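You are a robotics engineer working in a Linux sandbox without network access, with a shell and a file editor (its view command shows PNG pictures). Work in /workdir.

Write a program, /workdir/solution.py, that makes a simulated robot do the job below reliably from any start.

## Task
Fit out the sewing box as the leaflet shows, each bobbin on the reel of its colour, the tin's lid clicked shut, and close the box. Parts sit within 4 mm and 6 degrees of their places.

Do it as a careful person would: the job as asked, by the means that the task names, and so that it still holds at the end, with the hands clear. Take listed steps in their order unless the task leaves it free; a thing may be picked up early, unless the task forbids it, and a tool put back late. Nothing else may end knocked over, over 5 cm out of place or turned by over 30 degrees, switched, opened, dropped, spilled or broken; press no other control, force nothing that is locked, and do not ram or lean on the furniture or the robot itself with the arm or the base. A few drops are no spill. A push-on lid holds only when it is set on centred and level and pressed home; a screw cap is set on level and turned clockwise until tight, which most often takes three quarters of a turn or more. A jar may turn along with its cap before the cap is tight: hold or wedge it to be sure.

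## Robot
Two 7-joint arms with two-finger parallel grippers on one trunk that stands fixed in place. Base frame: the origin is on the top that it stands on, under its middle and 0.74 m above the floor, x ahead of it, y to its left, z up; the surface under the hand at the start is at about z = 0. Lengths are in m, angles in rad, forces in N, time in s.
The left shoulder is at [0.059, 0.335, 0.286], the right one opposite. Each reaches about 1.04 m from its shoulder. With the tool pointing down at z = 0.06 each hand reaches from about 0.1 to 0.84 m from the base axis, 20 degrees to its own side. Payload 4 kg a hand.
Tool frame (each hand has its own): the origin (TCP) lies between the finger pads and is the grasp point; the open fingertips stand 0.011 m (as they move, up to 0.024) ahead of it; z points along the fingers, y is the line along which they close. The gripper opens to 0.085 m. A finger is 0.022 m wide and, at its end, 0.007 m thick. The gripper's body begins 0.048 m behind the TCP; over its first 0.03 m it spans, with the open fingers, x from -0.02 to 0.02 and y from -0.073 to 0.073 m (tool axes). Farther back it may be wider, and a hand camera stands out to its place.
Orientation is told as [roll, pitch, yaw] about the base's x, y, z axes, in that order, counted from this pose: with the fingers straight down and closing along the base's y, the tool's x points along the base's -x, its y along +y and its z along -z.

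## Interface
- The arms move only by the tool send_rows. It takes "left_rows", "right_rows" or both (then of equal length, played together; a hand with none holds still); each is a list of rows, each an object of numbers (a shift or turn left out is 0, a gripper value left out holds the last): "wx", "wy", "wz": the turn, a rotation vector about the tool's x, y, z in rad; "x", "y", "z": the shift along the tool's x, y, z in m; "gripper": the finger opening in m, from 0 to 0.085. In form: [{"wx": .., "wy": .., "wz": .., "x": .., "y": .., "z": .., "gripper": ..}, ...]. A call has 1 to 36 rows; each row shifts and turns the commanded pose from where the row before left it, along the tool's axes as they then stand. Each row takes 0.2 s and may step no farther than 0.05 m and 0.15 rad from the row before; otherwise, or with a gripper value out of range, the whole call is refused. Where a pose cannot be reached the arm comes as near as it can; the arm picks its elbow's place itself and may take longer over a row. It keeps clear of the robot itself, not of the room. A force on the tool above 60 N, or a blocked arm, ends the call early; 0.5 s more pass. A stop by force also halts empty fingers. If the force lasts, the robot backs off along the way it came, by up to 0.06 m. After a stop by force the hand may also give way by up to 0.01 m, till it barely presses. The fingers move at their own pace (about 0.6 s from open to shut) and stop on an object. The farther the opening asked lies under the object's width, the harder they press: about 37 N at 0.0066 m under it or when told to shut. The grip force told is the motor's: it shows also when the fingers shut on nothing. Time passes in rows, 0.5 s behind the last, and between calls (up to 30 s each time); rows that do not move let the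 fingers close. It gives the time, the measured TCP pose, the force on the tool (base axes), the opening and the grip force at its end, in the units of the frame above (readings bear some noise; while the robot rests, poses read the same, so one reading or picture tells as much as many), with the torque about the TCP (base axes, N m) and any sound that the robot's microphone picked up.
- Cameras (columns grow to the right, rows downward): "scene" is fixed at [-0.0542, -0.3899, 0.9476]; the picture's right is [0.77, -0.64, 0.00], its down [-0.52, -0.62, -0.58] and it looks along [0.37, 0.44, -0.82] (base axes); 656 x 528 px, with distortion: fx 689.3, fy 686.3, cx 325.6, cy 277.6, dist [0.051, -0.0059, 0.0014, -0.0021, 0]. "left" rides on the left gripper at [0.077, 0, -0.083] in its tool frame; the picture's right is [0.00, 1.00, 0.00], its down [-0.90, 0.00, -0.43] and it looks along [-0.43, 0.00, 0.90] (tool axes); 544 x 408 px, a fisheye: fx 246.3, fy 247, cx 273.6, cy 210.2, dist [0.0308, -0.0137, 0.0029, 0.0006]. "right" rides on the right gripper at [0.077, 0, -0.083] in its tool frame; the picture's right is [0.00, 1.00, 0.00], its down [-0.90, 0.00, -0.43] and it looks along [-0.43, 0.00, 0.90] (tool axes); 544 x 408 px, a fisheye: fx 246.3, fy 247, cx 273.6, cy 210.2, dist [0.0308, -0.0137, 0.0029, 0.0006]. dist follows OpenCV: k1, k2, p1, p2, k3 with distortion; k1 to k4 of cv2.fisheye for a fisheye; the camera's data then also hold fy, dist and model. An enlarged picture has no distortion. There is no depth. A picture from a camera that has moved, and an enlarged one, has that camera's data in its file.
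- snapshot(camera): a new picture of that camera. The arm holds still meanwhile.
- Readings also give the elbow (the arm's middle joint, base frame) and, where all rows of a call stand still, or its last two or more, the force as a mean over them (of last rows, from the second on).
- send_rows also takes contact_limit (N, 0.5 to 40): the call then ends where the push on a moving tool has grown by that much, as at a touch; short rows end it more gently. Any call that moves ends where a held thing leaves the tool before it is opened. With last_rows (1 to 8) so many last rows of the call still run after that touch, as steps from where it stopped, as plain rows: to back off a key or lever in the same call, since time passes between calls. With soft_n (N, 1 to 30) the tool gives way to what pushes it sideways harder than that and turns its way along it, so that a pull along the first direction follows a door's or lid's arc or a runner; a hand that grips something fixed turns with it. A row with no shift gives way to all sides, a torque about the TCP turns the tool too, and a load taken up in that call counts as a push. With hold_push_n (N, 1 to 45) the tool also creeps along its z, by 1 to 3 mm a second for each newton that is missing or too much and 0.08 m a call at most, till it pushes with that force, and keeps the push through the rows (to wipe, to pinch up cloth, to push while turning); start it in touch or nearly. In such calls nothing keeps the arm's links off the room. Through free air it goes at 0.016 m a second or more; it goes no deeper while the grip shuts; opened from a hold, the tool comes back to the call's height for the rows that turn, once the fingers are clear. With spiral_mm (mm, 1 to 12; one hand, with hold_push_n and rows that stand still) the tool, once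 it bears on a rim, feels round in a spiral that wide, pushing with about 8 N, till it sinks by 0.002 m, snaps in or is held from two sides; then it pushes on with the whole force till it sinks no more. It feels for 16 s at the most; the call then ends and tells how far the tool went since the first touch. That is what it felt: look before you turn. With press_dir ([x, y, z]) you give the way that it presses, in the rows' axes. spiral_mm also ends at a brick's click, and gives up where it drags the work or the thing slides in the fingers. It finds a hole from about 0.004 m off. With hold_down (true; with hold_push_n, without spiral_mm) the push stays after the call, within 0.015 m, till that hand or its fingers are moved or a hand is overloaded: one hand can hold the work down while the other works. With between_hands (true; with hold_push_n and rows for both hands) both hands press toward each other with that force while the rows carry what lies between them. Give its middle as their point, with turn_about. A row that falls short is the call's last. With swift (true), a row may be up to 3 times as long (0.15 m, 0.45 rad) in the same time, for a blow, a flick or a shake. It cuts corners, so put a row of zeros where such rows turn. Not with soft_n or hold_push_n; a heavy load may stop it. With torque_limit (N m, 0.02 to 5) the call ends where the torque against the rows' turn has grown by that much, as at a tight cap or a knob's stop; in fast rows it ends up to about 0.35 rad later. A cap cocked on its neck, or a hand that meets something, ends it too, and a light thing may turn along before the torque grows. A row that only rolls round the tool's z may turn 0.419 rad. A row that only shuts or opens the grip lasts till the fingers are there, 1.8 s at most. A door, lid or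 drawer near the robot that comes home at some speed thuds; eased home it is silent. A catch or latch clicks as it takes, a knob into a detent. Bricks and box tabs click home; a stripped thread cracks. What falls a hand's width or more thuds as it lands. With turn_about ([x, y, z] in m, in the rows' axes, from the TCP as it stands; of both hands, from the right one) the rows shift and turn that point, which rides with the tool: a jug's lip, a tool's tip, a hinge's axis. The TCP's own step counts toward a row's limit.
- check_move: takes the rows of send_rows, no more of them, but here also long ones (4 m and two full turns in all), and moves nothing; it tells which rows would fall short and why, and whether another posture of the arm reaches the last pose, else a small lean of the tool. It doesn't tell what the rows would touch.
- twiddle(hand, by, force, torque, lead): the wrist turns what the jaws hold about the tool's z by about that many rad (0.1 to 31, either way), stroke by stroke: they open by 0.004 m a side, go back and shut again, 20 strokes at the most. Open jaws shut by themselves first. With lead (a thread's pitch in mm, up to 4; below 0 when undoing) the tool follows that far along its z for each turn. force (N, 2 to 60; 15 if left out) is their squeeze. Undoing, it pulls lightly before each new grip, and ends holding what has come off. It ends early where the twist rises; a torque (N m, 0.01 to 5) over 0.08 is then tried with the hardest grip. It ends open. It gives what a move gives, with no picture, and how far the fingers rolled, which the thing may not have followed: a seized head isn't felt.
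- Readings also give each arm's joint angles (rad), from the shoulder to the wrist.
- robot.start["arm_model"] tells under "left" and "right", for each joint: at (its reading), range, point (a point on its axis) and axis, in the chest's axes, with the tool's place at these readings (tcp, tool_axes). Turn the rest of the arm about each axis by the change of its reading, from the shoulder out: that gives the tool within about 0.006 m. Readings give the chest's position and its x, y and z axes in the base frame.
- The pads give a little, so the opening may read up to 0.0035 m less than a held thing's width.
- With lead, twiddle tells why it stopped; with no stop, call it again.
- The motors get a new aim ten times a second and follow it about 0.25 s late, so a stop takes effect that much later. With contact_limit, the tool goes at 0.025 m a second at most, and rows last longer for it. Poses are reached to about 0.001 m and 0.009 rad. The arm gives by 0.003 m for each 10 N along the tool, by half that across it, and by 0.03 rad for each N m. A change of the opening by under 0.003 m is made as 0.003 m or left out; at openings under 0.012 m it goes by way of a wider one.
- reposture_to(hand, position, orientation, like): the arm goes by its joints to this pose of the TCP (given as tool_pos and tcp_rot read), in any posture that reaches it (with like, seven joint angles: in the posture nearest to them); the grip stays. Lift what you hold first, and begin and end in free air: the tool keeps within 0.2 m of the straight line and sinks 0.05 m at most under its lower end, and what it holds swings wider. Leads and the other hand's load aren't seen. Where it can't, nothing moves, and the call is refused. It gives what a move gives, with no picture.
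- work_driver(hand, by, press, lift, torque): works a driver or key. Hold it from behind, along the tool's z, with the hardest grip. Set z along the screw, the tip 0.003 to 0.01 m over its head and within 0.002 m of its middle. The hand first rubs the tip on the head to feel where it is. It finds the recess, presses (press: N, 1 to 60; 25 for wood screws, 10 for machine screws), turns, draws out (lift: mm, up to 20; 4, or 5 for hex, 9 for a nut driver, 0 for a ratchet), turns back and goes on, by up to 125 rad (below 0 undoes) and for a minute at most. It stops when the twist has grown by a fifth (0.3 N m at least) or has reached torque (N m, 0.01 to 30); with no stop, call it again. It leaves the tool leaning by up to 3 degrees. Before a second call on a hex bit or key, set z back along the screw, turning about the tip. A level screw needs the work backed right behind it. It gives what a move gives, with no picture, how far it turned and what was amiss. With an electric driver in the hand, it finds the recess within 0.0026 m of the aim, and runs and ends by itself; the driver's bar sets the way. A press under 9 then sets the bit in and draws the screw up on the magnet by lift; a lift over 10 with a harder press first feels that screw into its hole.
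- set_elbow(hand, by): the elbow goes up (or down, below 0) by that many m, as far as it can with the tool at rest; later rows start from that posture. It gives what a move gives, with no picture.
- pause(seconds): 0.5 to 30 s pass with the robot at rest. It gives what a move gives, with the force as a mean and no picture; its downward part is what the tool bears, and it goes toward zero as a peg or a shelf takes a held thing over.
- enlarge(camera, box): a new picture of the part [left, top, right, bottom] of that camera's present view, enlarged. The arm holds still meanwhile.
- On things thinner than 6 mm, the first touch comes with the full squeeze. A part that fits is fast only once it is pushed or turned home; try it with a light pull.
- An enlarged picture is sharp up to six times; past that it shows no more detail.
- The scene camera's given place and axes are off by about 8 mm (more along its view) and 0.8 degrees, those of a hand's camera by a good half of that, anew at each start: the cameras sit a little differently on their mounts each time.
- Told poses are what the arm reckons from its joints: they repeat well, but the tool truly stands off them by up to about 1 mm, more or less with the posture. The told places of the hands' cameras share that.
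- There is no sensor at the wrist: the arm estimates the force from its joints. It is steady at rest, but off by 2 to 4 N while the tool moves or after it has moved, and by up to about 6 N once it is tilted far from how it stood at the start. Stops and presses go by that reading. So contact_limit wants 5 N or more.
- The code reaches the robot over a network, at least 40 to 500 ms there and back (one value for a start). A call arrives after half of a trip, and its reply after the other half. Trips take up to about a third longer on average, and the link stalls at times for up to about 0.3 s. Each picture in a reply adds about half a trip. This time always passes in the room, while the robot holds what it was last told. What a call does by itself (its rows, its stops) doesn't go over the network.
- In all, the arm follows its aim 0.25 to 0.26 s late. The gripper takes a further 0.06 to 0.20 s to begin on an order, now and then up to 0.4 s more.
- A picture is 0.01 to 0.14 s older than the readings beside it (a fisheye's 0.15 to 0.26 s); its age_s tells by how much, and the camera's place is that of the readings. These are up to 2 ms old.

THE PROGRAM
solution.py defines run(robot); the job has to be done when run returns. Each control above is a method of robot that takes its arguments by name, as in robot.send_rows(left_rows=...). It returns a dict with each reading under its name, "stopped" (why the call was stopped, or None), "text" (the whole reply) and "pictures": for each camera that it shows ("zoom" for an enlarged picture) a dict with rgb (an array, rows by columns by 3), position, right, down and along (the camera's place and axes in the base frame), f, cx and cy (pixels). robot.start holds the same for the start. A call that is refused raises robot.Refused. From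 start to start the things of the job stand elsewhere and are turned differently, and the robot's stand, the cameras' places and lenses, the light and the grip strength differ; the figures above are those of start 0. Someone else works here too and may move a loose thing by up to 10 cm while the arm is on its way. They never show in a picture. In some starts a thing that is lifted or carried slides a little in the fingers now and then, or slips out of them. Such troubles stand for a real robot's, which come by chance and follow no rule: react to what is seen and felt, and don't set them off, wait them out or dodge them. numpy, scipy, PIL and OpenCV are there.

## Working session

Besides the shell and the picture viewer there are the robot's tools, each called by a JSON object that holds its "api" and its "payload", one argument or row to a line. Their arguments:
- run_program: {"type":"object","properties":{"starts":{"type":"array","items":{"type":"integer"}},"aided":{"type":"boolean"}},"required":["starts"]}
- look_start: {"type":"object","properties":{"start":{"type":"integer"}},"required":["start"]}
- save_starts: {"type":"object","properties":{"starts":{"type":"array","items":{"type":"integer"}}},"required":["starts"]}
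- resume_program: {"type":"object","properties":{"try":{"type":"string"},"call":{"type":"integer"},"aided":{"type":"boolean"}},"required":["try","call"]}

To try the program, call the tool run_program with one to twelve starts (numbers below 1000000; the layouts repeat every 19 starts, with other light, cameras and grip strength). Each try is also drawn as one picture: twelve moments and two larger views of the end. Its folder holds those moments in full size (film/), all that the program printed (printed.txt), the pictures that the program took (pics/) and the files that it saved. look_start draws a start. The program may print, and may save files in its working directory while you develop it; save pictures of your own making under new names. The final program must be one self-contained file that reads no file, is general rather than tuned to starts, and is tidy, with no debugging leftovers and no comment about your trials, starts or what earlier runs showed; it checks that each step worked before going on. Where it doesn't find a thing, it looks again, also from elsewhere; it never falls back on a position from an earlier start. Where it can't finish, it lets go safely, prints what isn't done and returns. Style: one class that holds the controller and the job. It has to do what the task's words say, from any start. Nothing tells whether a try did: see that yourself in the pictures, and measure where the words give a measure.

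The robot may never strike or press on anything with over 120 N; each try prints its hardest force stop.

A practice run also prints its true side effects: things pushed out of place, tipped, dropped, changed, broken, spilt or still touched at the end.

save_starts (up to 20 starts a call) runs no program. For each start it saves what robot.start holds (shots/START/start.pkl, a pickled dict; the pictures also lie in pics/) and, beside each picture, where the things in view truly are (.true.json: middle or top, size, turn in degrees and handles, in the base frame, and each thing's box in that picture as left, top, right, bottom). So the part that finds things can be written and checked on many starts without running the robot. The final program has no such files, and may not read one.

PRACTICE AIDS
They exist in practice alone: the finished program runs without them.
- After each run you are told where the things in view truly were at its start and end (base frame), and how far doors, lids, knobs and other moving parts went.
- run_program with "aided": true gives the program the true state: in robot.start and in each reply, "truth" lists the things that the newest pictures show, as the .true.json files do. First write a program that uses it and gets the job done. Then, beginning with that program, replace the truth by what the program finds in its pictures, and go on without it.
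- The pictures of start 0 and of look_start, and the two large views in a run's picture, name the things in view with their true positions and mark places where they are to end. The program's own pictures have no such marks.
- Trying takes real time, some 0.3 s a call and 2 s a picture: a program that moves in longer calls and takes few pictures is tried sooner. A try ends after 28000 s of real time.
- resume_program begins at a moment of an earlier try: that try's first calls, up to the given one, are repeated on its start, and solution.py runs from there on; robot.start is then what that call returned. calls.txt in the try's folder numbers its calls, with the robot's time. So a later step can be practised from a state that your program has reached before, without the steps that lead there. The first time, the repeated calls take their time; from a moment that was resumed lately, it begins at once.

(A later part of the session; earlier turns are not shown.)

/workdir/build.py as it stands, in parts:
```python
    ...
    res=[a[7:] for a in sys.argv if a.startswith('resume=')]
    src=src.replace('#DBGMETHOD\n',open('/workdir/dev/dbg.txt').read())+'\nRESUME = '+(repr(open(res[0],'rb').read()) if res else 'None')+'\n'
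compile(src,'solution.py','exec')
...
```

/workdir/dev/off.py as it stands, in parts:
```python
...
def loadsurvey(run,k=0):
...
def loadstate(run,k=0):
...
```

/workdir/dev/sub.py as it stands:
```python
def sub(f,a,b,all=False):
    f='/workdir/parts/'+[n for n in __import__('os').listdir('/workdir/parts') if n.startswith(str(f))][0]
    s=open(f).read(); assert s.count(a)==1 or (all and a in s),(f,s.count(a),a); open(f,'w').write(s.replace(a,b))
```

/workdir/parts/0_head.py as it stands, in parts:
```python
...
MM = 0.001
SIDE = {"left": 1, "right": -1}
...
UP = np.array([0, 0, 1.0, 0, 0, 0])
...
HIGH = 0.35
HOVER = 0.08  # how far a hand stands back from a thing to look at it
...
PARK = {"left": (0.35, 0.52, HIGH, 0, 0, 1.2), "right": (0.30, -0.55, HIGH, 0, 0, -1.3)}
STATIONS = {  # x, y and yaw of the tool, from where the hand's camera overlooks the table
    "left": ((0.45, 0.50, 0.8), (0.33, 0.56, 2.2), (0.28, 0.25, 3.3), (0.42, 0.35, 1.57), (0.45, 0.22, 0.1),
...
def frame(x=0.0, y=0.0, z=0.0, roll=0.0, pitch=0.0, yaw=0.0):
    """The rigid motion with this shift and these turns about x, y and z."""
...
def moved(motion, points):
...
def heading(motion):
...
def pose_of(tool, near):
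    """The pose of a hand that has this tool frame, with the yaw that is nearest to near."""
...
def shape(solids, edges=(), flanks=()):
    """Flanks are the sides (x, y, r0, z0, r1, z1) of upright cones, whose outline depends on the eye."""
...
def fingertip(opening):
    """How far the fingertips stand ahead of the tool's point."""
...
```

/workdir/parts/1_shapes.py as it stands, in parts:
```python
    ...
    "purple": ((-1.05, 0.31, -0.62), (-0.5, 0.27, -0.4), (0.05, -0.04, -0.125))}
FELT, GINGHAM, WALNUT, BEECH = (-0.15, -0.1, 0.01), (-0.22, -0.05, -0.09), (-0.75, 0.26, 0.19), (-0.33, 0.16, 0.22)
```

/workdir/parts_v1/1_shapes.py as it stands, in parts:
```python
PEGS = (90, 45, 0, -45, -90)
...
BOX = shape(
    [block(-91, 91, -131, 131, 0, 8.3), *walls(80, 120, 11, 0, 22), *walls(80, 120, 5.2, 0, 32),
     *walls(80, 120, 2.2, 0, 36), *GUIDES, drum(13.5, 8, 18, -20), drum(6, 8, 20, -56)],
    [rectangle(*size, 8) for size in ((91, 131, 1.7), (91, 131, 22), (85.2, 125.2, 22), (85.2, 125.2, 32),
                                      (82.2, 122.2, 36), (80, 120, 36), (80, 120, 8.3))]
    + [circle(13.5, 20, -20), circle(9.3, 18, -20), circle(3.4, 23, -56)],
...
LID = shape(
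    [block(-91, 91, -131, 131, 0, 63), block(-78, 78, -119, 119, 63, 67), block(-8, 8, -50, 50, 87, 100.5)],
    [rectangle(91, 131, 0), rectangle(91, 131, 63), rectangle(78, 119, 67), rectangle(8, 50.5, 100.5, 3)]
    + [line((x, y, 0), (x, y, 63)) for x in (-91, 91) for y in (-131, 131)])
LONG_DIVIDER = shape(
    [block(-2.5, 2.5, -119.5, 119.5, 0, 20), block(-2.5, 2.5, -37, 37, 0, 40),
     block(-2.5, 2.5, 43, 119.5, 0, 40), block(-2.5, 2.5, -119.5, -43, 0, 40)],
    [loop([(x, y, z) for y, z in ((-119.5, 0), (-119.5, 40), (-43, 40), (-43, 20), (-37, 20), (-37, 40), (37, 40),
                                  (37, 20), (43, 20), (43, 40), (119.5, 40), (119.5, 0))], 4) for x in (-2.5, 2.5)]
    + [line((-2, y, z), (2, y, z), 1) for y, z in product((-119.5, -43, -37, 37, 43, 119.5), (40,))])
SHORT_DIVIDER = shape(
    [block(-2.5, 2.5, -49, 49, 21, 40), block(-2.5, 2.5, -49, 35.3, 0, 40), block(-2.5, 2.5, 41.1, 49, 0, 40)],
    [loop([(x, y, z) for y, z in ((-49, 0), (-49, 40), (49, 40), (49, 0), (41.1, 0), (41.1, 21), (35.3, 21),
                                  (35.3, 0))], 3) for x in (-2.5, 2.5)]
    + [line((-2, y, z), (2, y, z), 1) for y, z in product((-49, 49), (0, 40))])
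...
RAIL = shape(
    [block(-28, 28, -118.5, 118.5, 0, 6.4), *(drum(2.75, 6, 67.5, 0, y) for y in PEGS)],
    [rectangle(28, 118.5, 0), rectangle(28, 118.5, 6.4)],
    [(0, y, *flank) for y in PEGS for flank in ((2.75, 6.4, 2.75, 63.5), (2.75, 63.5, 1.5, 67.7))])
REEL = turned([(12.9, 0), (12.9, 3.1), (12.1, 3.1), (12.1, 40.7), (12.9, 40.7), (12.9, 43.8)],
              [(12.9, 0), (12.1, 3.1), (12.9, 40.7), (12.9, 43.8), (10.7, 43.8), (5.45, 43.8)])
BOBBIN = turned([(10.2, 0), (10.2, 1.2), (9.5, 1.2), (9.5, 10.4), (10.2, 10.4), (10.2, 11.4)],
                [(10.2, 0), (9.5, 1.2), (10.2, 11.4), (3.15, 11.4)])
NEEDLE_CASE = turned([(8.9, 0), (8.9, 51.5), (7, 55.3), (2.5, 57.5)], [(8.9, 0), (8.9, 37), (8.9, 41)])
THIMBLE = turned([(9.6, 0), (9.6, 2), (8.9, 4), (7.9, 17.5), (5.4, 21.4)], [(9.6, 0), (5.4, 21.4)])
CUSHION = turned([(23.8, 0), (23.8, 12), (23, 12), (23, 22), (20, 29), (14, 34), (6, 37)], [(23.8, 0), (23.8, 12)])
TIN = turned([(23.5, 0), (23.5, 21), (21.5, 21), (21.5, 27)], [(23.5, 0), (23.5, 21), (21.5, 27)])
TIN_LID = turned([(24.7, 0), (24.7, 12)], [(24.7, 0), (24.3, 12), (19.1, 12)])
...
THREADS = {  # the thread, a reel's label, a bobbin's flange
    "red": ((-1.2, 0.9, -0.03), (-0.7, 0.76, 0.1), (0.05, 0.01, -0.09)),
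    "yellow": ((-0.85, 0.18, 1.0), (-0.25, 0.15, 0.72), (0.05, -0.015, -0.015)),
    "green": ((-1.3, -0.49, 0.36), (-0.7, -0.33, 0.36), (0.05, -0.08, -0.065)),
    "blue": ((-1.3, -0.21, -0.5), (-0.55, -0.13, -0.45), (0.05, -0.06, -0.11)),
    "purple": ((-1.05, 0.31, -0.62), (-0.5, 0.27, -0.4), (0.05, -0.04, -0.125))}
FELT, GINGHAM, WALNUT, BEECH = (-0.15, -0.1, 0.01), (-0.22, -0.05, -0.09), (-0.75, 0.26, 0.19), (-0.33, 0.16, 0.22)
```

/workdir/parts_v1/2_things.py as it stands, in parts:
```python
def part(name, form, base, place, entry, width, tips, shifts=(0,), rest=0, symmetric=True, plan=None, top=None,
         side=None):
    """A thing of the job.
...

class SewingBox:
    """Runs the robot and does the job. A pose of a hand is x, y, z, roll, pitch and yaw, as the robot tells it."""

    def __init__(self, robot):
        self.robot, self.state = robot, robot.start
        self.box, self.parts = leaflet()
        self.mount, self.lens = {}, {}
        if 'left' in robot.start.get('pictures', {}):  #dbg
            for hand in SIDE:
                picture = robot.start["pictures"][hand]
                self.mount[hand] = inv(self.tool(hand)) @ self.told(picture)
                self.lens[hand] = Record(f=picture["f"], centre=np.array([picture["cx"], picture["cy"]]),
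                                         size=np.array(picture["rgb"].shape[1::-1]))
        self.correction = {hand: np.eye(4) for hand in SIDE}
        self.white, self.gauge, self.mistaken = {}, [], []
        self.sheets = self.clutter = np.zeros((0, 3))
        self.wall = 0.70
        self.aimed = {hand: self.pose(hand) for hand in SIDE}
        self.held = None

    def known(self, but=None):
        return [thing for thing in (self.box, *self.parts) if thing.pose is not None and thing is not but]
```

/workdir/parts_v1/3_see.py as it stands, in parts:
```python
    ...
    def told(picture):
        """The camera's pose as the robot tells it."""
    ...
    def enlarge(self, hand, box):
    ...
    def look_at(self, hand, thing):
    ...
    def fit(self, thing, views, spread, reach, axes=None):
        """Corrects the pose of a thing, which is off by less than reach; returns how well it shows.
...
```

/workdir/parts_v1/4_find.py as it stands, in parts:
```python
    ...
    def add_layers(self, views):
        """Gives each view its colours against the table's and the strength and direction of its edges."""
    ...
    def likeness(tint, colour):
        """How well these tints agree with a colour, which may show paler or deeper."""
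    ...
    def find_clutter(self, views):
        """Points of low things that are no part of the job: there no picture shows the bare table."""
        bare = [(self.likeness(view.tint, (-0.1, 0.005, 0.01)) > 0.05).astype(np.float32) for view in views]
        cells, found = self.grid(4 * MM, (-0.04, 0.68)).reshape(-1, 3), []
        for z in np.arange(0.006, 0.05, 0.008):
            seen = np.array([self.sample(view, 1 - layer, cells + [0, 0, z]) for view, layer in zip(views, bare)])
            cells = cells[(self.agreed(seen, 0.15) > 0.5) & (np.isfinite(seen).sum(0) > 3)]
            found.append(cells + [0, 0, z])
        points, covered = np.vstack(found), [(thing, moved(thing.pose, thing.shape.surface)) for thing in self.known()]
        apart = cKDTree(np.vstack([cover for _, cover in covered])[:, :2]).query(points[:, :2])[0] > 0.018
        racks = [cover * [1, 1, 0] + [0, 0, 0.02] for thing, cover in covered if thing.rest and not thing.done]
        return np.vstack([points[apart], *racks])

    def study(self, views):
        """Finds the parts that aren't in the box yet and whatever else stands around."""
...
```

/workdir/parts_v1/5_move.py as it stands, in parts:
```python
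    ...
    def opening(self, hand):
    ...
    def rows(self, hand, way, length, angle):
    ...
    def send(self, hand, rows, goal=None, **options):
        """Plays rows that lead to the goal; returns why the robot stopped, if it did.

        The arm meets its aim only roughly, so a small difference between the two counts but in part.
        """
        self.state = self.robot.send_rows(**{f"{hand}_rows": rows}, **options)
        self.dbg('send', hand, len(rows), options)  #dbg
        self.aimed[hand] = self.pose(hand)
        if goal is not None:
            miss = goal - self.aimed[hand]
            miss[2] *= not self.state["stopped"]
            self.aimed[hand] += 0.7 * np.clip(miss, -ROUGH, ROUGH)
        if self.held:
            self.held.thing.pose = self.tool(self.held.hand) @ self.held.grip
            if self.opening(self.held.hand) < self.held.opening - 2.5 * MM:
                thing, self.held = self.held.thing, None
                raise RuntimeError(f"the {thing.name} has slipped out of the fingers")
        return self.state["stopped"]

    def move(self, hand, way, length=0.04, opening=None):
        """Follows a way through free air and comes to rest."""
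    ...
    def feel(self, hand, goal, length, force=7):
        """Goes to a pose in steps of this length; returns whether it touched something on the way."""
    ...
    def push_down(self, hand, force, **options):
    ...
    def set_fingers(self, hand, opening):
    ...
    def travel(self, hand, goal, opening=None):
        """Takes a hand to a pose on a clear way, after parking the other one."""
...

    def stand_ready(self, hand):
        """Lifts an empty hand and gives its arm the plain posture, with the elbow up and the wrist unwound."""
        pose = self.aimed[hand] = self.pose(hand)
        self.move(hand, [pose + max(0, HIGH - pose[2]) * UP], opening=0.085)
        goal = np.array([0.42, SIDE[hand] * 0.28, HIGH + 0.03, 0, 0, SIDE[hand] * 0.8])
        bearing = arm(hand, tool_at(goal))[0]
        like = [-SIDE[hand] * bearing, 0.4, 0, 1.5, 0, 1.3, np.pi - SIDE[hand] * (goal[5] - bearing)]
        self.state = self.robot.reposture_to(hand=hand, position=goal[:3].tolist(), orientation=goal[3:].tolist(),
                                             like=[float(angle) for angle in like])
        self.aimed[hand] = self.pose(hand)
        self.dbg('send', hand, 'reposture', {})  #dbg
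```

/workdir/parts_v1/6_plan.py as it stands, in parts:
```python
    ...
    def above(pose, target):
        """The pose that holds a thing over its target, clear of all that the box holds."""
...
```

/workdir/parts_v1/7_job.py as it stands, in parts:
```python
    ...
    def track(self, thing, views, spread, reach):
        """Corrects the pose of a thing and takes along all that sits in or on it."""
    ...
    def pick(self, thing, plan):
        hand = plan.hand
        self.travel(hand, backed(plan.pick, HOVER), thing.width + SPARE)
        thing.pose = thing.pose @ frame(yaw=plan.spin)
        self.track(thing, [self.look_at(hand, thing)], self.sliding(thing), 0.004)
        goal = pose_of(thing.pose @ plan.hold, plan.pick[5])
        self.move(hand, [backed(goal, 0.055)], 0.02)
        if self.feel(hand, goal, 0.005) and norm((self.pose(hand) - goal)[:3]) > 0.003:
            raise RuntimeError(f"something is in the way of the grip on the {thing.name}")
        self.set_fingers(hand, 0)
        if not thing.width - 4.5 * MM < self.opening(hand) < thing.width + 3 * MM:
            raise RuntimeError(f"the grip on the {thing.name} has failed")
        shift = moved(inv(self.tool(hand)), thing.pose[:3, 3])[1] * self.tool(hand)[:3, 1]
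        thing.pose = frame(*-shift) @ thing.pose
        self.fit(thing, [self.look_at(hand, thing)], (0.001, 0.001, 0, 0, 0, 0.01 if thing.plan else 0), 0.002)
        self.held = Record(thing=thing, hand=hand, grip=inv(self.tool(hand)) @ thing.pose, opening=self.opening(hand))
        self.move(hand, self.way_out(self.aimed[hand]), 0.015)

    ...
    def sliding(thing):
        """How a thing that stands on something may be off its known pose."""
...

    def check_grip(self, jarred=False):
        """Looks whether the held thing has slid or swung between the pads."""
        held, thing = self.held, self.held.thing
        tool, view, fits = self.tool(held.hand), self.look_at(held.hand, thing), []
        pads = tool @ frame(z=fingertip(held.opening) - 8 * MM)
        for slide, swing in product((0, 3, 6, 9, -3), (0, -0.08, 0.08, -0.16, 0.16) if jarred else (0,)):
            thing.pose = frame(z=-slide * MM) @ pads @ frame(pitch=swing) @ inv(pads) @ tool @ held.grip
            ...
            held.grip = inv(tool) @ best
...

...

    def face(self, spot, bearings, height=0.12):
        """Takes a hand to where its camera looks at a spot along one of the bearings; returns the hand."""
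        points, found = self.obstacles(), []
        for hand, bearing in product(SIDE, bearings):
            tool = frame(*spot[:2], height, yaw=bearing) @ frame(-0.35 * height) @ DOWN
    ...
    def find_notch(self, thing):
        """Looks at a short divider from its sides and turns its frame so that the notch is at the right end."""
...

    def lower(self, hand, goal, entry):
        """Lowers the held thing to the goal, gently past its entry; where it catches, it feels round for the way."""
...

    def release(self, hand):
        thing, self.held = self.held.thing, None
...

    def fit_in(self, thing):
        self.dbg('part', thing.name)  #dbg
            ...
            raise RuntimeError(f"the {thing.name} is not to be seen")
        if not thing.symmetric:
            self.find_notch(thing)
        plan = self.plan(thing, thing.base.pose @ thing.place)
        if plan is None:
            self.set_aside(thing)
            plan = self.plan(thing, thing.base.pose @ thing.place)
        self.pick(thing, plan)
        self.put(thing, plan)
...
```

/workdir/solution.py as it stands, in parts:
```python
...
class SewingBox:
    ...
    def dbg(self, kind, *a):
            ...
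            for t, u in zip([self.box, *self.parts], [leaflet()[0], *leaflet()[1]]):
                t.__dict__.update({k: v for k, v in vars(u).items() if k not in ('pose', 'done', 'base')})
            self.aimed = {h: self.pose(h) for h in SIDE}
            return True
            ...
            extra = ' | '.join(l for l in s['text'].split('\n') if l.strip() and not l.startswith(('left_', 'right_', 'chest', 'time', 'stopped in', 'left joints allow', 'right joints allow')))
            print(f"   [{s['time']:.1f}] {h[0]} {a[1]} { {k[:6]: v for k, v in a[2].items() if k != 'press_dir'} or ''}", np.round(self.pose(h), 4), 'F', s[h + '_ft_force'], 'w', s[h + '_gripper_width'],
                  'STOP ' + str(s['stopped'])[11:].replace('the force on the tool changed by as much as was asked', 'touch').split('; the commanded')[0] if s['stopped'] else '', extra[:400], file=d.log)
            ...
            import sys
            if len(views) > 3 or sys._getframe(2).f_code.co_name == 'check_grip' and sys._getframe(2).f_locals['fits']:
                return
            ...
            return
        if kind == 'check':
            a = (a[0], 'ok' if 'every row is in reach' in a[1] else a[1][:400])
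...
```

View /tmp/a.png

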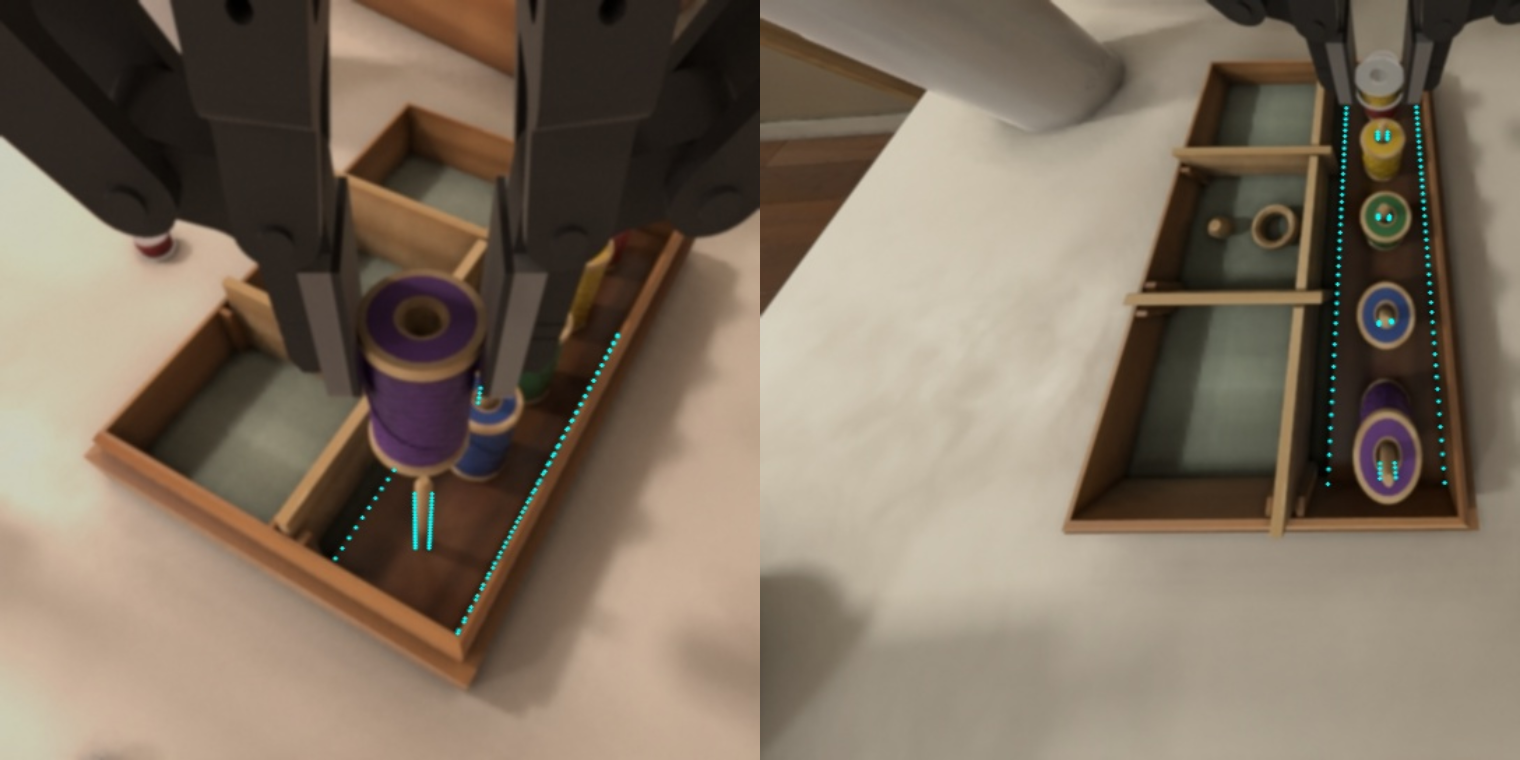

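```bash
cd /workdir && python3 - <<'E'
exec(open('dev/sub.py').read())
sub(1,"""FELT, GINGHAM, WALNUT, BEECH = (-0.15, -0.1, 0.01), (-0.22, -0.05, -0.09), (-0.75, 0.26, 0.19), (-0.33, 0.16, 0.22)
""","""TABLE, FELT, GINGHAM, STEEL = (-0.1, 0.005, 0.01), (-0.15, -0.1, 0.01), (-0.22, -0.05, -0.09), (-0.25, 0.04, 0.055)
OAK, WALNUT, BEECH = (-0.68, 0.27, 0.28), (-0.75, 0.26, 0.19), (-0.4, 0.16, 0.22)
PINK, TEAL, CREAM = (-0.32, 0.63, -0.28), (-0.85, -0.52, -0.04), (0, 0.035, 0.09)
""")
s=open('parts/2_things.py').read()
i=s.index('class SewingBox')
head='''def part(name, form, coats, base, place, catches, width, tips, shifts=(0,), rest=0, symmetric=True, plan=None,
         top=None, side=None):
    """A thing of the job.

    coats gives its colours, each from a height upward.
    place (x, y, z, turn) is where it belongs on its base; on the way down it may catch at some heights over that.
    It is gripped at this width, with the fingertips at one of the heights tips and one of the shifts along it.
    rest is its height over the table while it waits.
    A flat thing is found by its plan (colour, half sizes, height), a round one by its top and its side (colour,
    radius, height).
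    """
    return Record(name=name, shape=form, coats=coats, base=base, place=frame(*np.array(place[:3]) * MM, yaw=place[3]),
                  catches=np.array(catches) * MM, width=width * MM, tips=np.array(tips) * MM,
                  shifts=np.array(shifts) * MM, rest=rest * MM, symmetric=symmetric, plan=plan, top=top, side=side,
                  pose=None, lost=False, done=False)


def leaflet():
    """The box and its parts, in the leaflet's order. The box's x points to its rear, its y to its left."""
    box = part("box", BOX, {0: FELT, 9: OAK}, None, (0, 0, 0, 0), (), 0, (), symmetric=False, plan=(FELT, 78, 118, 12))
    rail = part("peg rail", RAIL, {0: WALNUT, 7: BEECH}, box, (48.5, 0, 8.3, 0), (40, 28), 5.5, (36,),
                plan=(WALNUT, 28, 118, 6))
    tin = part("button tin", TIN, {0: TEAL}, box, (-36.7, -81, 8.3, 0), (40,), 47, (5, 9, 14),
               top=(TEAL, 2, 25), side=(TEAL, 23.5, 10))
    reels, bobbins = [], []
    for (name, (thread, label, flange)), y in zip(THREADS.items(), PEGS):
        wound = 0.45 * np.array(thread) - (0.3, 0, 0.03)
        reels.append(part(f"{name} reel", REEL, {0: label, 0.5: thread, 43.3: label}, rail, (0, y, 6.4, 0), (61.5,),
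                          25.8, (18, 28), top=(label, 8, 43.8), side=(thread, 12.1, 22)))
        bobbins.append(part(f"{name} bobbin", BOBBIN, {0: flange, 1.2: wound, 10.4: flange}, rail, (0, y, 50.2, 0),
                            (17.5,), 20.4, (2.5,), top=(flange, 6.5, 11.4), side=(wound, 9.5, 5)))
    return box, [
        part("long divider", LONG_DIVIDER, {0: BEECH}, box, (8, 0, 8.3, 0), (28, 24), 5, (20,), (0, -20, 20), rest=6,
             plan=(BEECH, 2.5, 119, 44)),
        *(part(f"{side} short divider", SHORT_DIVIDER, {0: BEECH}, box, (-30.2, y, 8.3, -np.pi / 2), (40, 28, 24, 19),
               5, (20,), (0, -20, 20), rest=6, symmetric=False, plan=(BEECH, 2.5, 49, 44))
          for side, y in (("left", 40), ("right", -40))),
        rail, *reels, *bobbins,
        part("needle case", NEEDLE_CASE, {0: WALNUT}, box, (-20, 0, 8.3, 0), (11.5,), 17.8, (24, 34),
             top=(WALNUT, 3, 56), side=((-1.05, 0.2, 0.13), 8.9, 20)),
        part("thimble", THIMBLE, {0: STEEL}, box, (-56, 0, 8.3, 0), (15,), 18, (3.5, 8, 11),
             top=((0, 0.015, 0.03), 3, 21.4), side=(STEEL, 8.5, 10)),
        part("pincushion", CUSHION, {0: OAK, 20: PINK}, box, (-36.7, 81, 8.3, 0), (40,), 45.5, (4, 9),
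             top=(PINK, 9, 35), side=(OAK, 22.5, 8)),
        tin,
        part("tin lid", TIN_LID, {0: CREAM}, tin, (0, 0, 21, 0), (6,), 50.4, (2.5,),
             top=(CREAM, 10, 13.2), side=((-0.33, 0.035, 0.09), 25.1, 6)),
        part("box lid", LID, {0: OAK, 62: GINGHAM, 68: WALNUT}, box, (0, 0, 22, 0), (14, 10), 16, (78,),
             plan=(GINGHAM, 78, 119, 67))]


'''
open('parts/2_things.py','w').write(head+s[i:])
sub(4,"self.likeness(view.tint, (-0.1, 0.005, 0.01))","self.likeness(view.tint, TABLE)")
sub(5,"""            if self.opening(self.held.hand) < self.held.opening - 2.5 * MM:
                thing, self.held = self.held.thing, None""","""            if self.opening(self.held.hand) < self.held.opening / 2:
                thing, self.held = self.held.thing, None""")
sub(5,"""        self.aimed[hand] = self.pose(hand)
        if goal is not None:""","""        self.aimed[hand] = self.pose(hand)
        self.clicked |= "snap" in self.state["text"] or "click" in self.state["text"]
        if goal is not None:""")
sub(2,"        self.held = None\n","        self.held, self.clicked = None, False\n")
sub(5,"""    def stand_ready(self, hand):
        \"\"\"Lifts an empty hand and gives its arm the plain posture, with the elbow up and the wrist unwound.\"\"\"
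        pose = self.aimed[hand] = self.pose(hand)
        self.move(hand, [pose + max(0, HIGH - pose[2]) * UP], opening=0.085)
        goal = np.array([0.42, SIDE[hand] * 0.28, HIGH + 0.03, 0, 0, SIDE[hand] * 0.8])
""","""    def unwind(self, hand):
        \"\"\"Restores the plain posture of an arm that has drifted far from it.\"\"\"
        angles = self.state[f"{hand}_joint angles"]
        if max(abs(angles[2]), abs(angles[4]) - 0.4) > 1.2:
            self.travel(hand, READY[hand])
            self.stand_ready(hand)

    def stand_ready(self, hand):
        \"\"\"Lifts an empty hand and gives its arm the plain posture, with the elbow up and the wrist unwound.\"\"\"
        pose = self.aimed[hand] = self.pose(hand)
        self.move(hand, [pose + max(0, HIGH - pose[2]) * UP], opening=0.085)
        goal = np.array(READY[hand])
""")
sub(0,'''STATIONS = {''','''READY = {"left": (0.42, 0.28, 0.38, 0, 0, 0.8), "right": (0.42, -0.28, 0.38, 0, 0, -0.8)}
STATIONS = {''')
s=open('parts/7_job.py').read()
def between(s,a,b,new):
    i=s.index(a); j=s.index(b,i); return s[:i]+new+s[j:]
s=s.replace("if not thing.width - 4.5 * MM < self.opening(hand) < thing.width + 3 * MM:","if not 0.75 * thing.width - 2 * MM < self.opening(hand) < thing.width + 3 * MM:")
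s=between(s,"    def check_grip(","    def face(",'''    def check_grip(self):
        """Looks whether the held thing has slid, swung or spun between the pads."""
        held, thing = self.held, self.held.thing
        tool, view = self.tool(held.hand), self.look_at(held.hand, thing)
        pads, expected = tool @ frame(z=fingertip(held.opening) - 8 * MM), tool @ held.grip

        def tried(pose, bonus=0.0):
            thing.pose = pose
            spread = (0.0003, 0.0002, 0.001, 0.002, 0.006, 0.003 * bool(thing.plan))
            return self.fit(thing, [view], spread, 0.001, pads) + bonus, thing.pose

        slides = [frame(z=slide * MM) for slide in (-9, -6, -3, 3, 6, 10, 15)]
        angles = (-0.2, -0.1, -0.04, 0.04, 0.1, 0.2)
        swings = [pads @ frame(pitch=angle) @ inv(pads) for angle in angles]
        spins = [expected @ frame(yaw=angle) @ inv(expected) for angle in angles if thing.shape is RAIL]
        best = first = tried(expected, 0.05)
        for changes in (slides, swings, spins, slides):
            best = max([best, *(tried(change @ best[1]) for change in changes)], key=lambda fit: fit[0])
            if best is first and best[0] > 0.75:
                break
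        self.dbg('grip', round(first[0] - 0.05, 2), round(best[0], 2), np.round((best[1] - expected)[:3, 3] * 1000, 1), np.round(Rotation.from_matrix((inv(expected) @ best[1])[:3, :3]).as_rotvec(), 3))  #dbg
        if norm(moved(best[1], thing.shape.hull) - moved(expected, thing.shape.hull), axis=1).max() > 2 * MM:
            held.grip = inv(tool) @ best[1]
            self.dbg('SLID')  #dbg
        thing.pose = tool @ held.grip

    def aim(self, thing, hand):
        """Looks where the thing's place now is, unless the thing hides it."""
        if thing.shape is not LID:
            views = [self.look_at(hand, self.box)]
            self.track(self.box, views, (0.002, 0.002, 0.001, 0, 0, 0.01), 0.004)
            if thing.base.top:
                self.track(thing.base, views, self.sliding(thing.base), 0.002)
        return thing.base.pose @ thing.place

''')
s=between(s,"    def lower(","    def release(",'''    def jiggle(self, hand, middle, size):
        """Circles round a pose, so that a held thing that rests on a rim finds its way in."""
        ring = [middle + size * np.r_[x, y, 0, 0, 0, 0] for x, y in ((1, 0), (0, 1), (-1, 0), (0, -1), (1, 0))]
        self.send(hand, self.rows(hand, [middle, *ring, middle], MM, 1), middle)

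    def lower(self, hand, goal, catches):
        """Lowers the held thing to the goal, and jiggles it just past each height at which it may catch."""
        for height in (*(catches - 2 * MM), 0):
            level = goal + height * UP
            for size in (1.2 * MM, 2 * MM, 0):
                self.feel(hand, level, 1.5 * MM, 9)
                short = self.pose(hand)[2] - level[2]
                self.dbg('lower', round(height * 1000), np.round((self.pose(hand) - level) * 1000, 1))  #dbg
                if short < 2.5 * MM:
                    break
                if not size:
                    return
                self.jiggle(hand, level + (short - 2 * MM) * UP, size)
            if height:
                self.jiggle(hand, level, 1.2 * MM)

    @staticmethod
    def rise(thing):
        """How high any point of a thing stands over where it belongs."""
        return moved(thing.pose - thing.base.pose @ thing.place, thing.shape.hull)[:, 2].max()

    def insert(self, thing, plan):
        """Takes the held thing to its place; where it sticks, lifts it out and aims anew."""
        hand, entry = plan.hand, thing.catches[0]
        for offset in (0, 0, 0.8, -0.8):
            self.check_grip()
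            goal = pose_of(self.aim(thing, hand) @ inv(self.held.grip), plan.put[5])
            if thing.plan:
                self.move(hand, [goal + (entry + 0.012) * UP], 0.015)
                goal = pose_of(self.aim(thing, hand) @ frame(0, offset * MM) @ inv(self.held.grip), plan.put[5])
            self.move(hand, [goal + (entry + 0.006) * UP], 0.015)
            if thing.shape is TIN_LID:
                self.clicked = False
                self.feel(hand, goal - 3 * MM * UP, MM, 12)
            else:
                self.lower(hand, goal, thing.catches)
            self.check_grip()
            self.dbg('rise', round(self.rise(thing) * 1000, 1))  #dbg
            if self.rise(thing) < (4.5 if thing.shape is TIN_LID else 3.5) * MM:
                return
            self.move(hand, [self.aimed[hand] + (entry + 0.02) * UP], 0.006)
        raise RuntimeError(f"the {thing.name} doesn't go home")

    def press_home(self, thing, hand):
        """Presses the middle of the tin's lid with shut fingers till it has clicked."""
        top = thing.pose @ frame(z=thing.shape.hull[:, 2].max() + fingertip(0))
        goal = np.r_[top[:3, 3], 0, 0, self.aimed[hand][5]]
        self.move(hand, [goal + 0.05 * UP], 0.02, 0)
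        self.move(hand, [goal + 0.008 * UP], 0.01)
        self.feel(hand, goal - 3 * MM * UP, MM)
        self.push_down(hand, 32)
        self.move(hand, [goal + HOVER * UP], 0.015)
        self.set_fingers(hand, 0.06)
        if not self.clicked:
            raise RuntimeError(f"the {thing.name} hasn't clicked")

    def put(self, thing, plan):
        hand = plan.hand
        self.travel(hand, self.above(plan.put, thing.base.pose @ thing.place))
        self.insert(thing, plan)
        self.release(hand)
        thing.pose = thing.base.pose @ thing.place
        if thing.shape is TIN_LID:
            self.press_home(thing, hand)
        self.fit(thing, [self.look_at(hand, thing)], self.sliding(thing), 0.003)
        self.dbg('placed', np.round((inv(thing.base.pose @ thing.place) @ thing.pose)[:3, 3] * 1000, 1))  #dbg
        thing.done = True

''')
s=s.replace('''        if not thing.symmetric:
            self.find_notch(thing)
''','''        if not thing.symmetric:
            self.find_notch(thing)
        if thing.shape is LID:
            self.inspect()
        for hand in SIDE:
            self.unwind(hand)
''')
s=s.replace('''    def fit_in(self, thing):''','''    def inspect(self):
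        """Looks the box over from two sides."""
        for turn in (0, np.pi):
            hand = self.face(self.box.pose[:3, 3], heading(self.box.pose) + turn + np.array([-0.6, 0, 0.6]), 0.17, ["left"])
            if hand:
                views = [self.look_at(hand, self.box)]
                self.track(self.box, views, (0.002, 0.002, 0.001, 0, 0, 0.01), 0.004)
                for thing in self.parts[:-1]:
                    if thing.done:
                        pose = thing.pose
                        self.fit(thing, views, self.sliding(thing), 0.002)
                        thing.pose = pose

    def fit_in(self, thing):''')
s=s.replace("def face(self, spot, bearings, height=0.12):","def face(self, spot, bearings, height=0.12, hands=SIDE):").replace("product(SIDE, bearings)","product(hands, bearings)")
s=s.replace('''        for hand in SIDE:
            self.travel(hand, PARK[hand])
''','''        for hand in SIDE:
            self.travel(hand, PARK[hand])
        self.dbg('leaflet')  #dbg
''')
open('parts/7_job.py','w').write(s)
d=open('dev/dbg.txt').read()
d=d.replace("'w', s[h + '_gripper_width'],","'w', s[h + '_gripper_width'], 'J', np.round(s[h + '_joint angles'], 1)[[0, 1, 2, 4]],")
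d=d.replace("sys._getframe(2).f_code.co_name == 'check_grip' and sys._getframe(2).f_locals['fits']","sys._getframe(2).f_code.co_name == 'tried' and not sys._getframe(2).f_locals['bonus']")
d=d.replace("        if kind == 'check':","""        if kind == 'leaflet':
            p = self.robot.start['pictures'].get('scene') if 'pictures' in self.robot.start else None
            pts = self.sheets[(self.sheets[:, 1] > 0.05) & (self.sheets[:, 2] > 0.08) & (self.sheets[:, 2] < 0.2)]
            if p and len(pts):
                c = moved(inv(self.told(p)), pts.mean(0)); u = p['f'] * c[:2] / c[2] + [p['cx'], p['cy']]
                u = np.clip(u, 100, [555, 427])
                cv2.imwrite('leaflet.jpg', self.robot.enlarge(camera='scene', box=[int(v) for v in (*(u - 100), *(u + 100))])['pictures']['zoom']['rgb'][..., ::-1])
            return
        if kind == 'check':""")
d=d.replace("if k not in ('pose', 'done', 'base')})\n            self.aimed","if k not in ('pose', 'done', 'base', 'lost') or k not in vars(t)})\n            self.aimed")
open('dev/dbg.txt','w').write(d)
E
python3 build.py && cat > dev/t25.py <<'E'
exec(open('/workdir/dev/off.py').read())
for run in sys.argv[1:]:
    b=loadstate(run,0); V=loadsurvey(run,0); old={t.name:t.pose for t in b.parts}; log=[]
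    b.dbg=lambda k,*a: log.append((k,*a)) if k=='round' else None
    b.add_layers(V); t0=time.time(); b.study(V)
    print(run,round(time.time()-t0),[(t.name, None if t.pose is None else round(1000*norm((t.pose-old[t.name])[:3,3]),1)) for t in b.parts if t.pose is None or norm((t.pose-old[t.name])[:3,3])>0.0015], sorted([(round(float(l[2]),2),round(float(l[3]),2),l[1]) for l in log])[:4])
E
python3 dev/t25.py 013_start1 013_start3 014_start2 014_start4 014_start5
```

```text
1386 lines
013_start1 52 [('pincushion', np.float64(2.1))] [(0.32, 0.22, 'thimble'), (0.37, 0.1, 'yellow bobbin'), (0.44, 0.22, 'green bobbin'), (0.51, 0.24, 'red bobbin')]
013_start3 55 [('right short divider', np.float64(5.2)), ('thimble', np.float64(2.0)), ('pincushion', np.float64(1.8))] [(0.27, 0.14, 'yellow bobbin'), (0.34, 0.27, 'thimble'), (0.36, 0.11, 'purple bobbin'), (0.4, 0.24, 'red bobbin')]
014_start2 49 [] [(0.29, 0.11, 'blue bobbin'), (0.34, 0.29, 'thimble'), (0.35, 0.18, 'green bobbin'), (0.43, 0.19, 'yellow bobbin')]
014_start4 46 [] [(0.23, 0.17, 'thimble'), (0.39, 0.11, 'yellow bobbin'), (0.43, 0.19, 'red bobbin'), (0.48, 0.24, 'purple bobbin')]
014_start5 50 [('left short divider', np.float64(34.9)), ('right short divider', np.float64(34.4)), ('pincushion', np.float64(3.7))] [(0.36, 0.26, 'thimble'), (0.37, 0.1, 'blue reel'), (0.4, 0.15, 'yellow bobbin'), (0.48, 0.18, 'red bobbin')]
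```

{"api": "run_program", "payload": {
  "starts": [6,7,8,9]
}}

```text
start 6: the program ran to its end; ended at 863 s after 474 calls; force stops 0; side effects: none; picture: runs/015_start6/film.png
truly, at the start (base frame, m): sewing box middle [0.28, 0.181, 0.018], turned -87.0 degrees; long divider middle [0.496, 0.365, 0.026], turned -92.0 degrees; short divider middle [0.462, 0.367, 0.026], turned -92.0 degrees; short divider middle [0.428, 0.368, 0.026], turned -92.0 degrees; peg rail middle [0.335, -0.09, 0.034], turned -88.0 degrees; cotton reel middle [0.095, 0.189, 0.022], turned 40.0 degrees; full bobbin middle [0.459, -0.177, 0.006], turned -178.0 degrees; cotton reel middle [0.438, 0.223, 0.022], turned -173.0 degrees; full bobbin middle [0.45, -0.004, 0.006], turned 50.0 degrees; cotton reel middle [0.072, -0.193, 0.022], turned -162.0 degrees; full bobbin middle [0.059, 0.062, 0.006], turned -13.0 degrees; cotton reel middle [0.527, -0.179, 0.022], turned -96.0 degrees; full bobbin middle [0.186, -0.19, 0.006], turned -124.0 degrees; cotton reel middle [0.262, -0.058, 0.022], turned -46.0 degrees; full bobbin middle [0.399, -0.054, 0.006], turned 147.0 degrees; felt pincushion middle [0.459, 0.145, 0.018], turned -141.0 degrees
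truly, at the end (base frame, m): sewing box middle [0.28, 0.181, 0.018], turned -87.0 degrees; long divider middle [0.288, 0.182, 0.028], turned -87.0 degrees; short divider middle [0.252, 0.14, 0.028], turned 3.0 degrees; short divider middle [0.248, 0.22, 0.028], turned 3.0 degrees; peg rail middle [0.33, 0.184, 0.042], turned -87.0 degrees; full bobbin middle [0.326, 0.275, 0.066], turned 170.0 degrees; cotton reel middle [0.327, 0.229, 0.038], turned 175.0 degrees; full bobbin middle [0.328, 0.229, 0.066], turned 54.0 degrees; full bobbin middle [0.059, 0.062, 0.006], turned -13.0 degrees; cotton reel middle [0.332, 0.14, 0.038], turned -63.0 degrees; full bobbin middle [0.332, 0.139, 0.066], turned -108.0 degrees; cotton reel middle [0.335, 0.094, 0.038], turned -27.0 degrees; full bobbin middle [0.334, 0.095, 0.066], turned -135.0 degrees; felt pincushion middle [0.459, 0.145, 0.018], turned -141.0 degrees; steel thimble middle [0.165, -0.062, 0.011], turned -6.0 degrees; button tin middle [0.392, -0.211, 0.014], turned 109.0 degrees
564.0 no hand can get at the green bobbin
707.3 the thimble isn't where it was
741.2 the pincushion isn't where it was
788.8 the button tin isn't where it was

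start 7: the program ran to its end; ended at 924 s after 509 calls; force stops 0; side effects: none; picture: runs/015_start7/film.png
truly, at the start (base frame, m): sewing box middle [0.315, 0.198, 0.018], turned -82.0 degrees; long divider middle [0.496, 0.454, 0.026], turned -81.0 degrees; short divider middle [0.463, 0.449, 0.026], turned -81.0 degrees; short divider middle [0.429, 0.443, 0.026], turned -81.0 degrees; peg rail middle [0.338, -0.103, 0.034], turned -88.0 degrees; cotton reel middle [0.437, -0.126, 0.022], turned -10.0 degrees; full bobbin middle [0.399, -0.065, 0.006], turned 104.0 degrees; cotton reel middle [0.164, 0.25, 0.022], turned 126.0 degrees; full bobbin middle [0.194, 0.0, 0.006], turned 162.0 degrees; cotton reel middle [0.474, -0.051, 0.022], turned 160.0 degrees; full bobbin middle [0.171, 0.089, 0.006], turned -89.0 degrees; cotton reel middle [0.09, -0.04, 0.022], turned -125.0 degrees; full bobbin middle [0.147, -0.011, 0.006], turned -146.0 degrees; cotton reel middle [0.102, 0.223, 0.022], turned 107.0 degrees; full bobbin middle [0.461, 0.19, 0.006], turned -28.0 degrees; felt pincushion middle [0.472, 0.072, 0.018], turned -51.0 degrees
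truly, at the end (base frame, m): sewing box middle [0.315, 0.198, 0.018], turned -82.0 degrees; long divider middle [0.323, 0.199, 0.028], turned -82.0 degrees; short divider middle [0.29, 0.154, 0.028], turned 8.0 degrees; short divider middle [0.279, 0.234, 0.028], turned 8.0 degrees; peg rail middle [0.363, 0.206, 0.042], turned -82.0 degrees; cotton reel middle [0.352, 0.296, 0.038], turned 28.0 degrees; full bobbin middle [0.351, 0.295, 0.066], turned -142.0 degrees; cotton reel middle [0.357, 0.251, 0.038], turned 164.0 degrees; full bobbin middle [0.357, 0.251, 0.066], turned -160.0 degrees; cotton reel middle [0.363, 0.205, 0.038], turned 153.0 degrees; full bobbin middle [0.363, 0.206, 0.066], turned -142.0 degrees; cotton reel middle [0.369, 0.162, 0.038], turned 32.0 degrees; full bobbin middle [0.369, 0.161, 0.066], turned -152.0 degrees; cotton reel middle [0.375, 0.116, 0.038], turned 70.0 degrees; full bobbin middle [0.375, 0.117, 0.066], turned -35.0 degrees; felt pincushion middle [0.472, 0.072, 0.018], turned -51.0 degrees
698.0 the thimble isn't where it was
744.6 the pincushion isn't where it was
851.0 the right arm fell short of its goal

start 8: the program ran to its end; ended at 977 s after 532 calls; force stops 0; side effects: none; picture: runs/015_start8/film.png
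truly, at the start (base frame, m): sewing box middle [0.286, 0.09, 0.018], turned -88.0 degrees; long divider middle [0.486, 0.324, 0.026], turned -79.0 degrees; short divider middle [0.453, 0.318, 0.026], turned -79.0 degrees; short divider middle [0.419, 0.312, 0.026], turned -79.0 degrees; peg rail middle [0.325, -0.193, 0.034], turned -90.0 degrees; cotton reel middle [0.219, -0.181, 0.022], turned 141.0 degrees; full bobbin middle [0.127, 0.185, 0.006], turned -152.0 degrees; cotton reel middle [0.224, -0.254, 0.022], turned -123.0 degrees; full bobbin middle [0.169, -0.202, 0.006], turned -156.0 degrees; cotton reel middle [0.12, -0.074, 0.022], turned -159.0 degrees; full bobbin middle [0.402, -0.258, 0.006], turned 5.0 degrees; cotton reel middle [0.074, -0.142, 0.022], turned -74.0 degrees; full bobbin middle [0.071, 0.094, 0.006], turned -14.0 degrees; cotton reel middle [0.254, -0.33, 0.022], turned 158.0 degrees; full bobbin middle [0.15, 0.058, 0.006], turned 68.0 degrees; felt pincushion middle [0.453, 0.009, 0.018], turned -96.0 degrees
truly, at the end (base frame, m): sewing box middle [0.286, 0.091, 0.018], turned -88.0 degrees; long divider middle [0.295, 0.09, 0.028], turned -88.0 degrees; short divider middle [0.254, 0.129, 0.028], turned 2.0 degrees; short divider middle [0.258, 0.049, 0.028], turned 2.0 degrees; peg rail middle [0.335, 0.094, 0.042], turned -88.0 degrees; cotton reel middle [0.332, 0.183, 0.038], turned 159.0 degrees; full bobbin middle [0.332, 0.184, 0.066], turned -150.0 degrees; cotton reel middle [0.333, 0.139, 0.038], turned -136.0 degrees; full bobbin middle [0.334, 0.139, 0.066], turned -170.0 degrees; cotton reel middle [0.336, 0.093, 0.038], turned -157.0 degrees; full bobbin middle [0.335, 0.094, 0.066], turned -7.0 degrees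; cotton reel middle [0.336, 0.048, 0.038], turned 34.0 degrees; full bobbin middle [0.336, 0.049, 0.066], turned 48.0 degrees; cotton reel middle [0.337, 0.004, 0.038], turned 160.0 degrees; full bobbin middle [0.338, 0.004, 0.066], turned 11.0 degrees; felt pincushion middle [0.453, 0.009, 0.018], turned -96.0 degrees
767.9 the thimble isn't where it was
796.7 the pincushion isn't where it was
892.3 the right arm fell short of its goal

start 9: the program ran to its end; ended at 887 s after 497 calls; force stops 0; side effects: none; picture: runs/015_start9/film.png
truly, at the start (base frame, m): sewing box middle [0.285, 0.185, 0.018], turned -90.0 degrees; long divider middle [0.493, 0.427, 0.026], turned -101.0 degrees; short divider middle [0.46, 0.434, 0.026], turned -101.0 degrees; short divider middle [0.426, 0.44, 0.026], turned -101.0 degrees; peg rail middle [0.318, -0.099, 0.034], turned -86.0 degrees; cotton reel middle [0.46, 0.036, 0.022], turned -25.0 degrees; full bobbin middle [0.216, -0.214, 0.006], turned -70.0 degrees; cotton reel middle [0.125, 0.174, 0.022], turned -173.0 degrees; full bobbin middle [0.141, 0.017, 0.006], turned 54.0 degrees; cotton reel middle [0.174, -0.052, 0.022], turned 29.0 degrees; full bobbin middle [0.465, 0.1, 0.006], turned -53.0 degrees; cotton reel middle [0.444, 0.198, 0.022], turned -126.0 degrees; full bobbin middle [0.151, 0.115, 0.006], turned 95.0 degrees; cotton reel middle [0.417, -0.06, 0.022], turned 84.0 degrees; full bobbin middle [0.022, -0.171, 0.006], turned -83.0 degrees; felt pincushion middle [0.539, -0.094, 0.018], turned 22.0 degrees
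truly, at the end (base frame, m): sewing box middle [0.285, 0.185, 0.018], turned -90.0 degrees; long divider middle [0.294, 0.185, 0.028], turned -90.0 degrees; short divider middle [0.255, 0.145, 0.028], turned 0.0 degrees; short divider middle [0.255, 0.225, 0.028], turned 0.0 degrees; peg rail middle [0.334, 0.185, 0.042], turned -90.0 degrees; cotton reel middle [0.335, 0.275, 0.038], turned -25.0 degrees; full bobbin middle [0.277, -0.163, 0.006], turned -70.0 degrees; cotton reel middle [0.334, 0.23, 0.038], turned 52.0 degrees; full bobbin middle [0.334, 0.23, 0.066], turned 39.0 degrees; cotton reel middle [0.333, 0.185, 0.038], turned 14.0 degrees; full bobbin middle [0.333, 0.185, 0.066], turned -68.0 degrees; cotton reel middle [0.333, 0.14, 0.038], turned -66.0 degrees; full bobbin middle [0.333, 0.14, 0.066], turned 21.0 degrees; cotton reel middle [0.333, 0.095, 0.038], turned 84.0 degrees; felt pincushion middle [0.539, -0.094, 0.018], turned 22.0 degrees; steel thimble middle [0.229, 0.185, 0.019], turned -96.0 degrees
500.0 the grip on the red bobbin has failed
721.8 the pincushion isn't where it was
808.4 the right arm fell short of its goal
```

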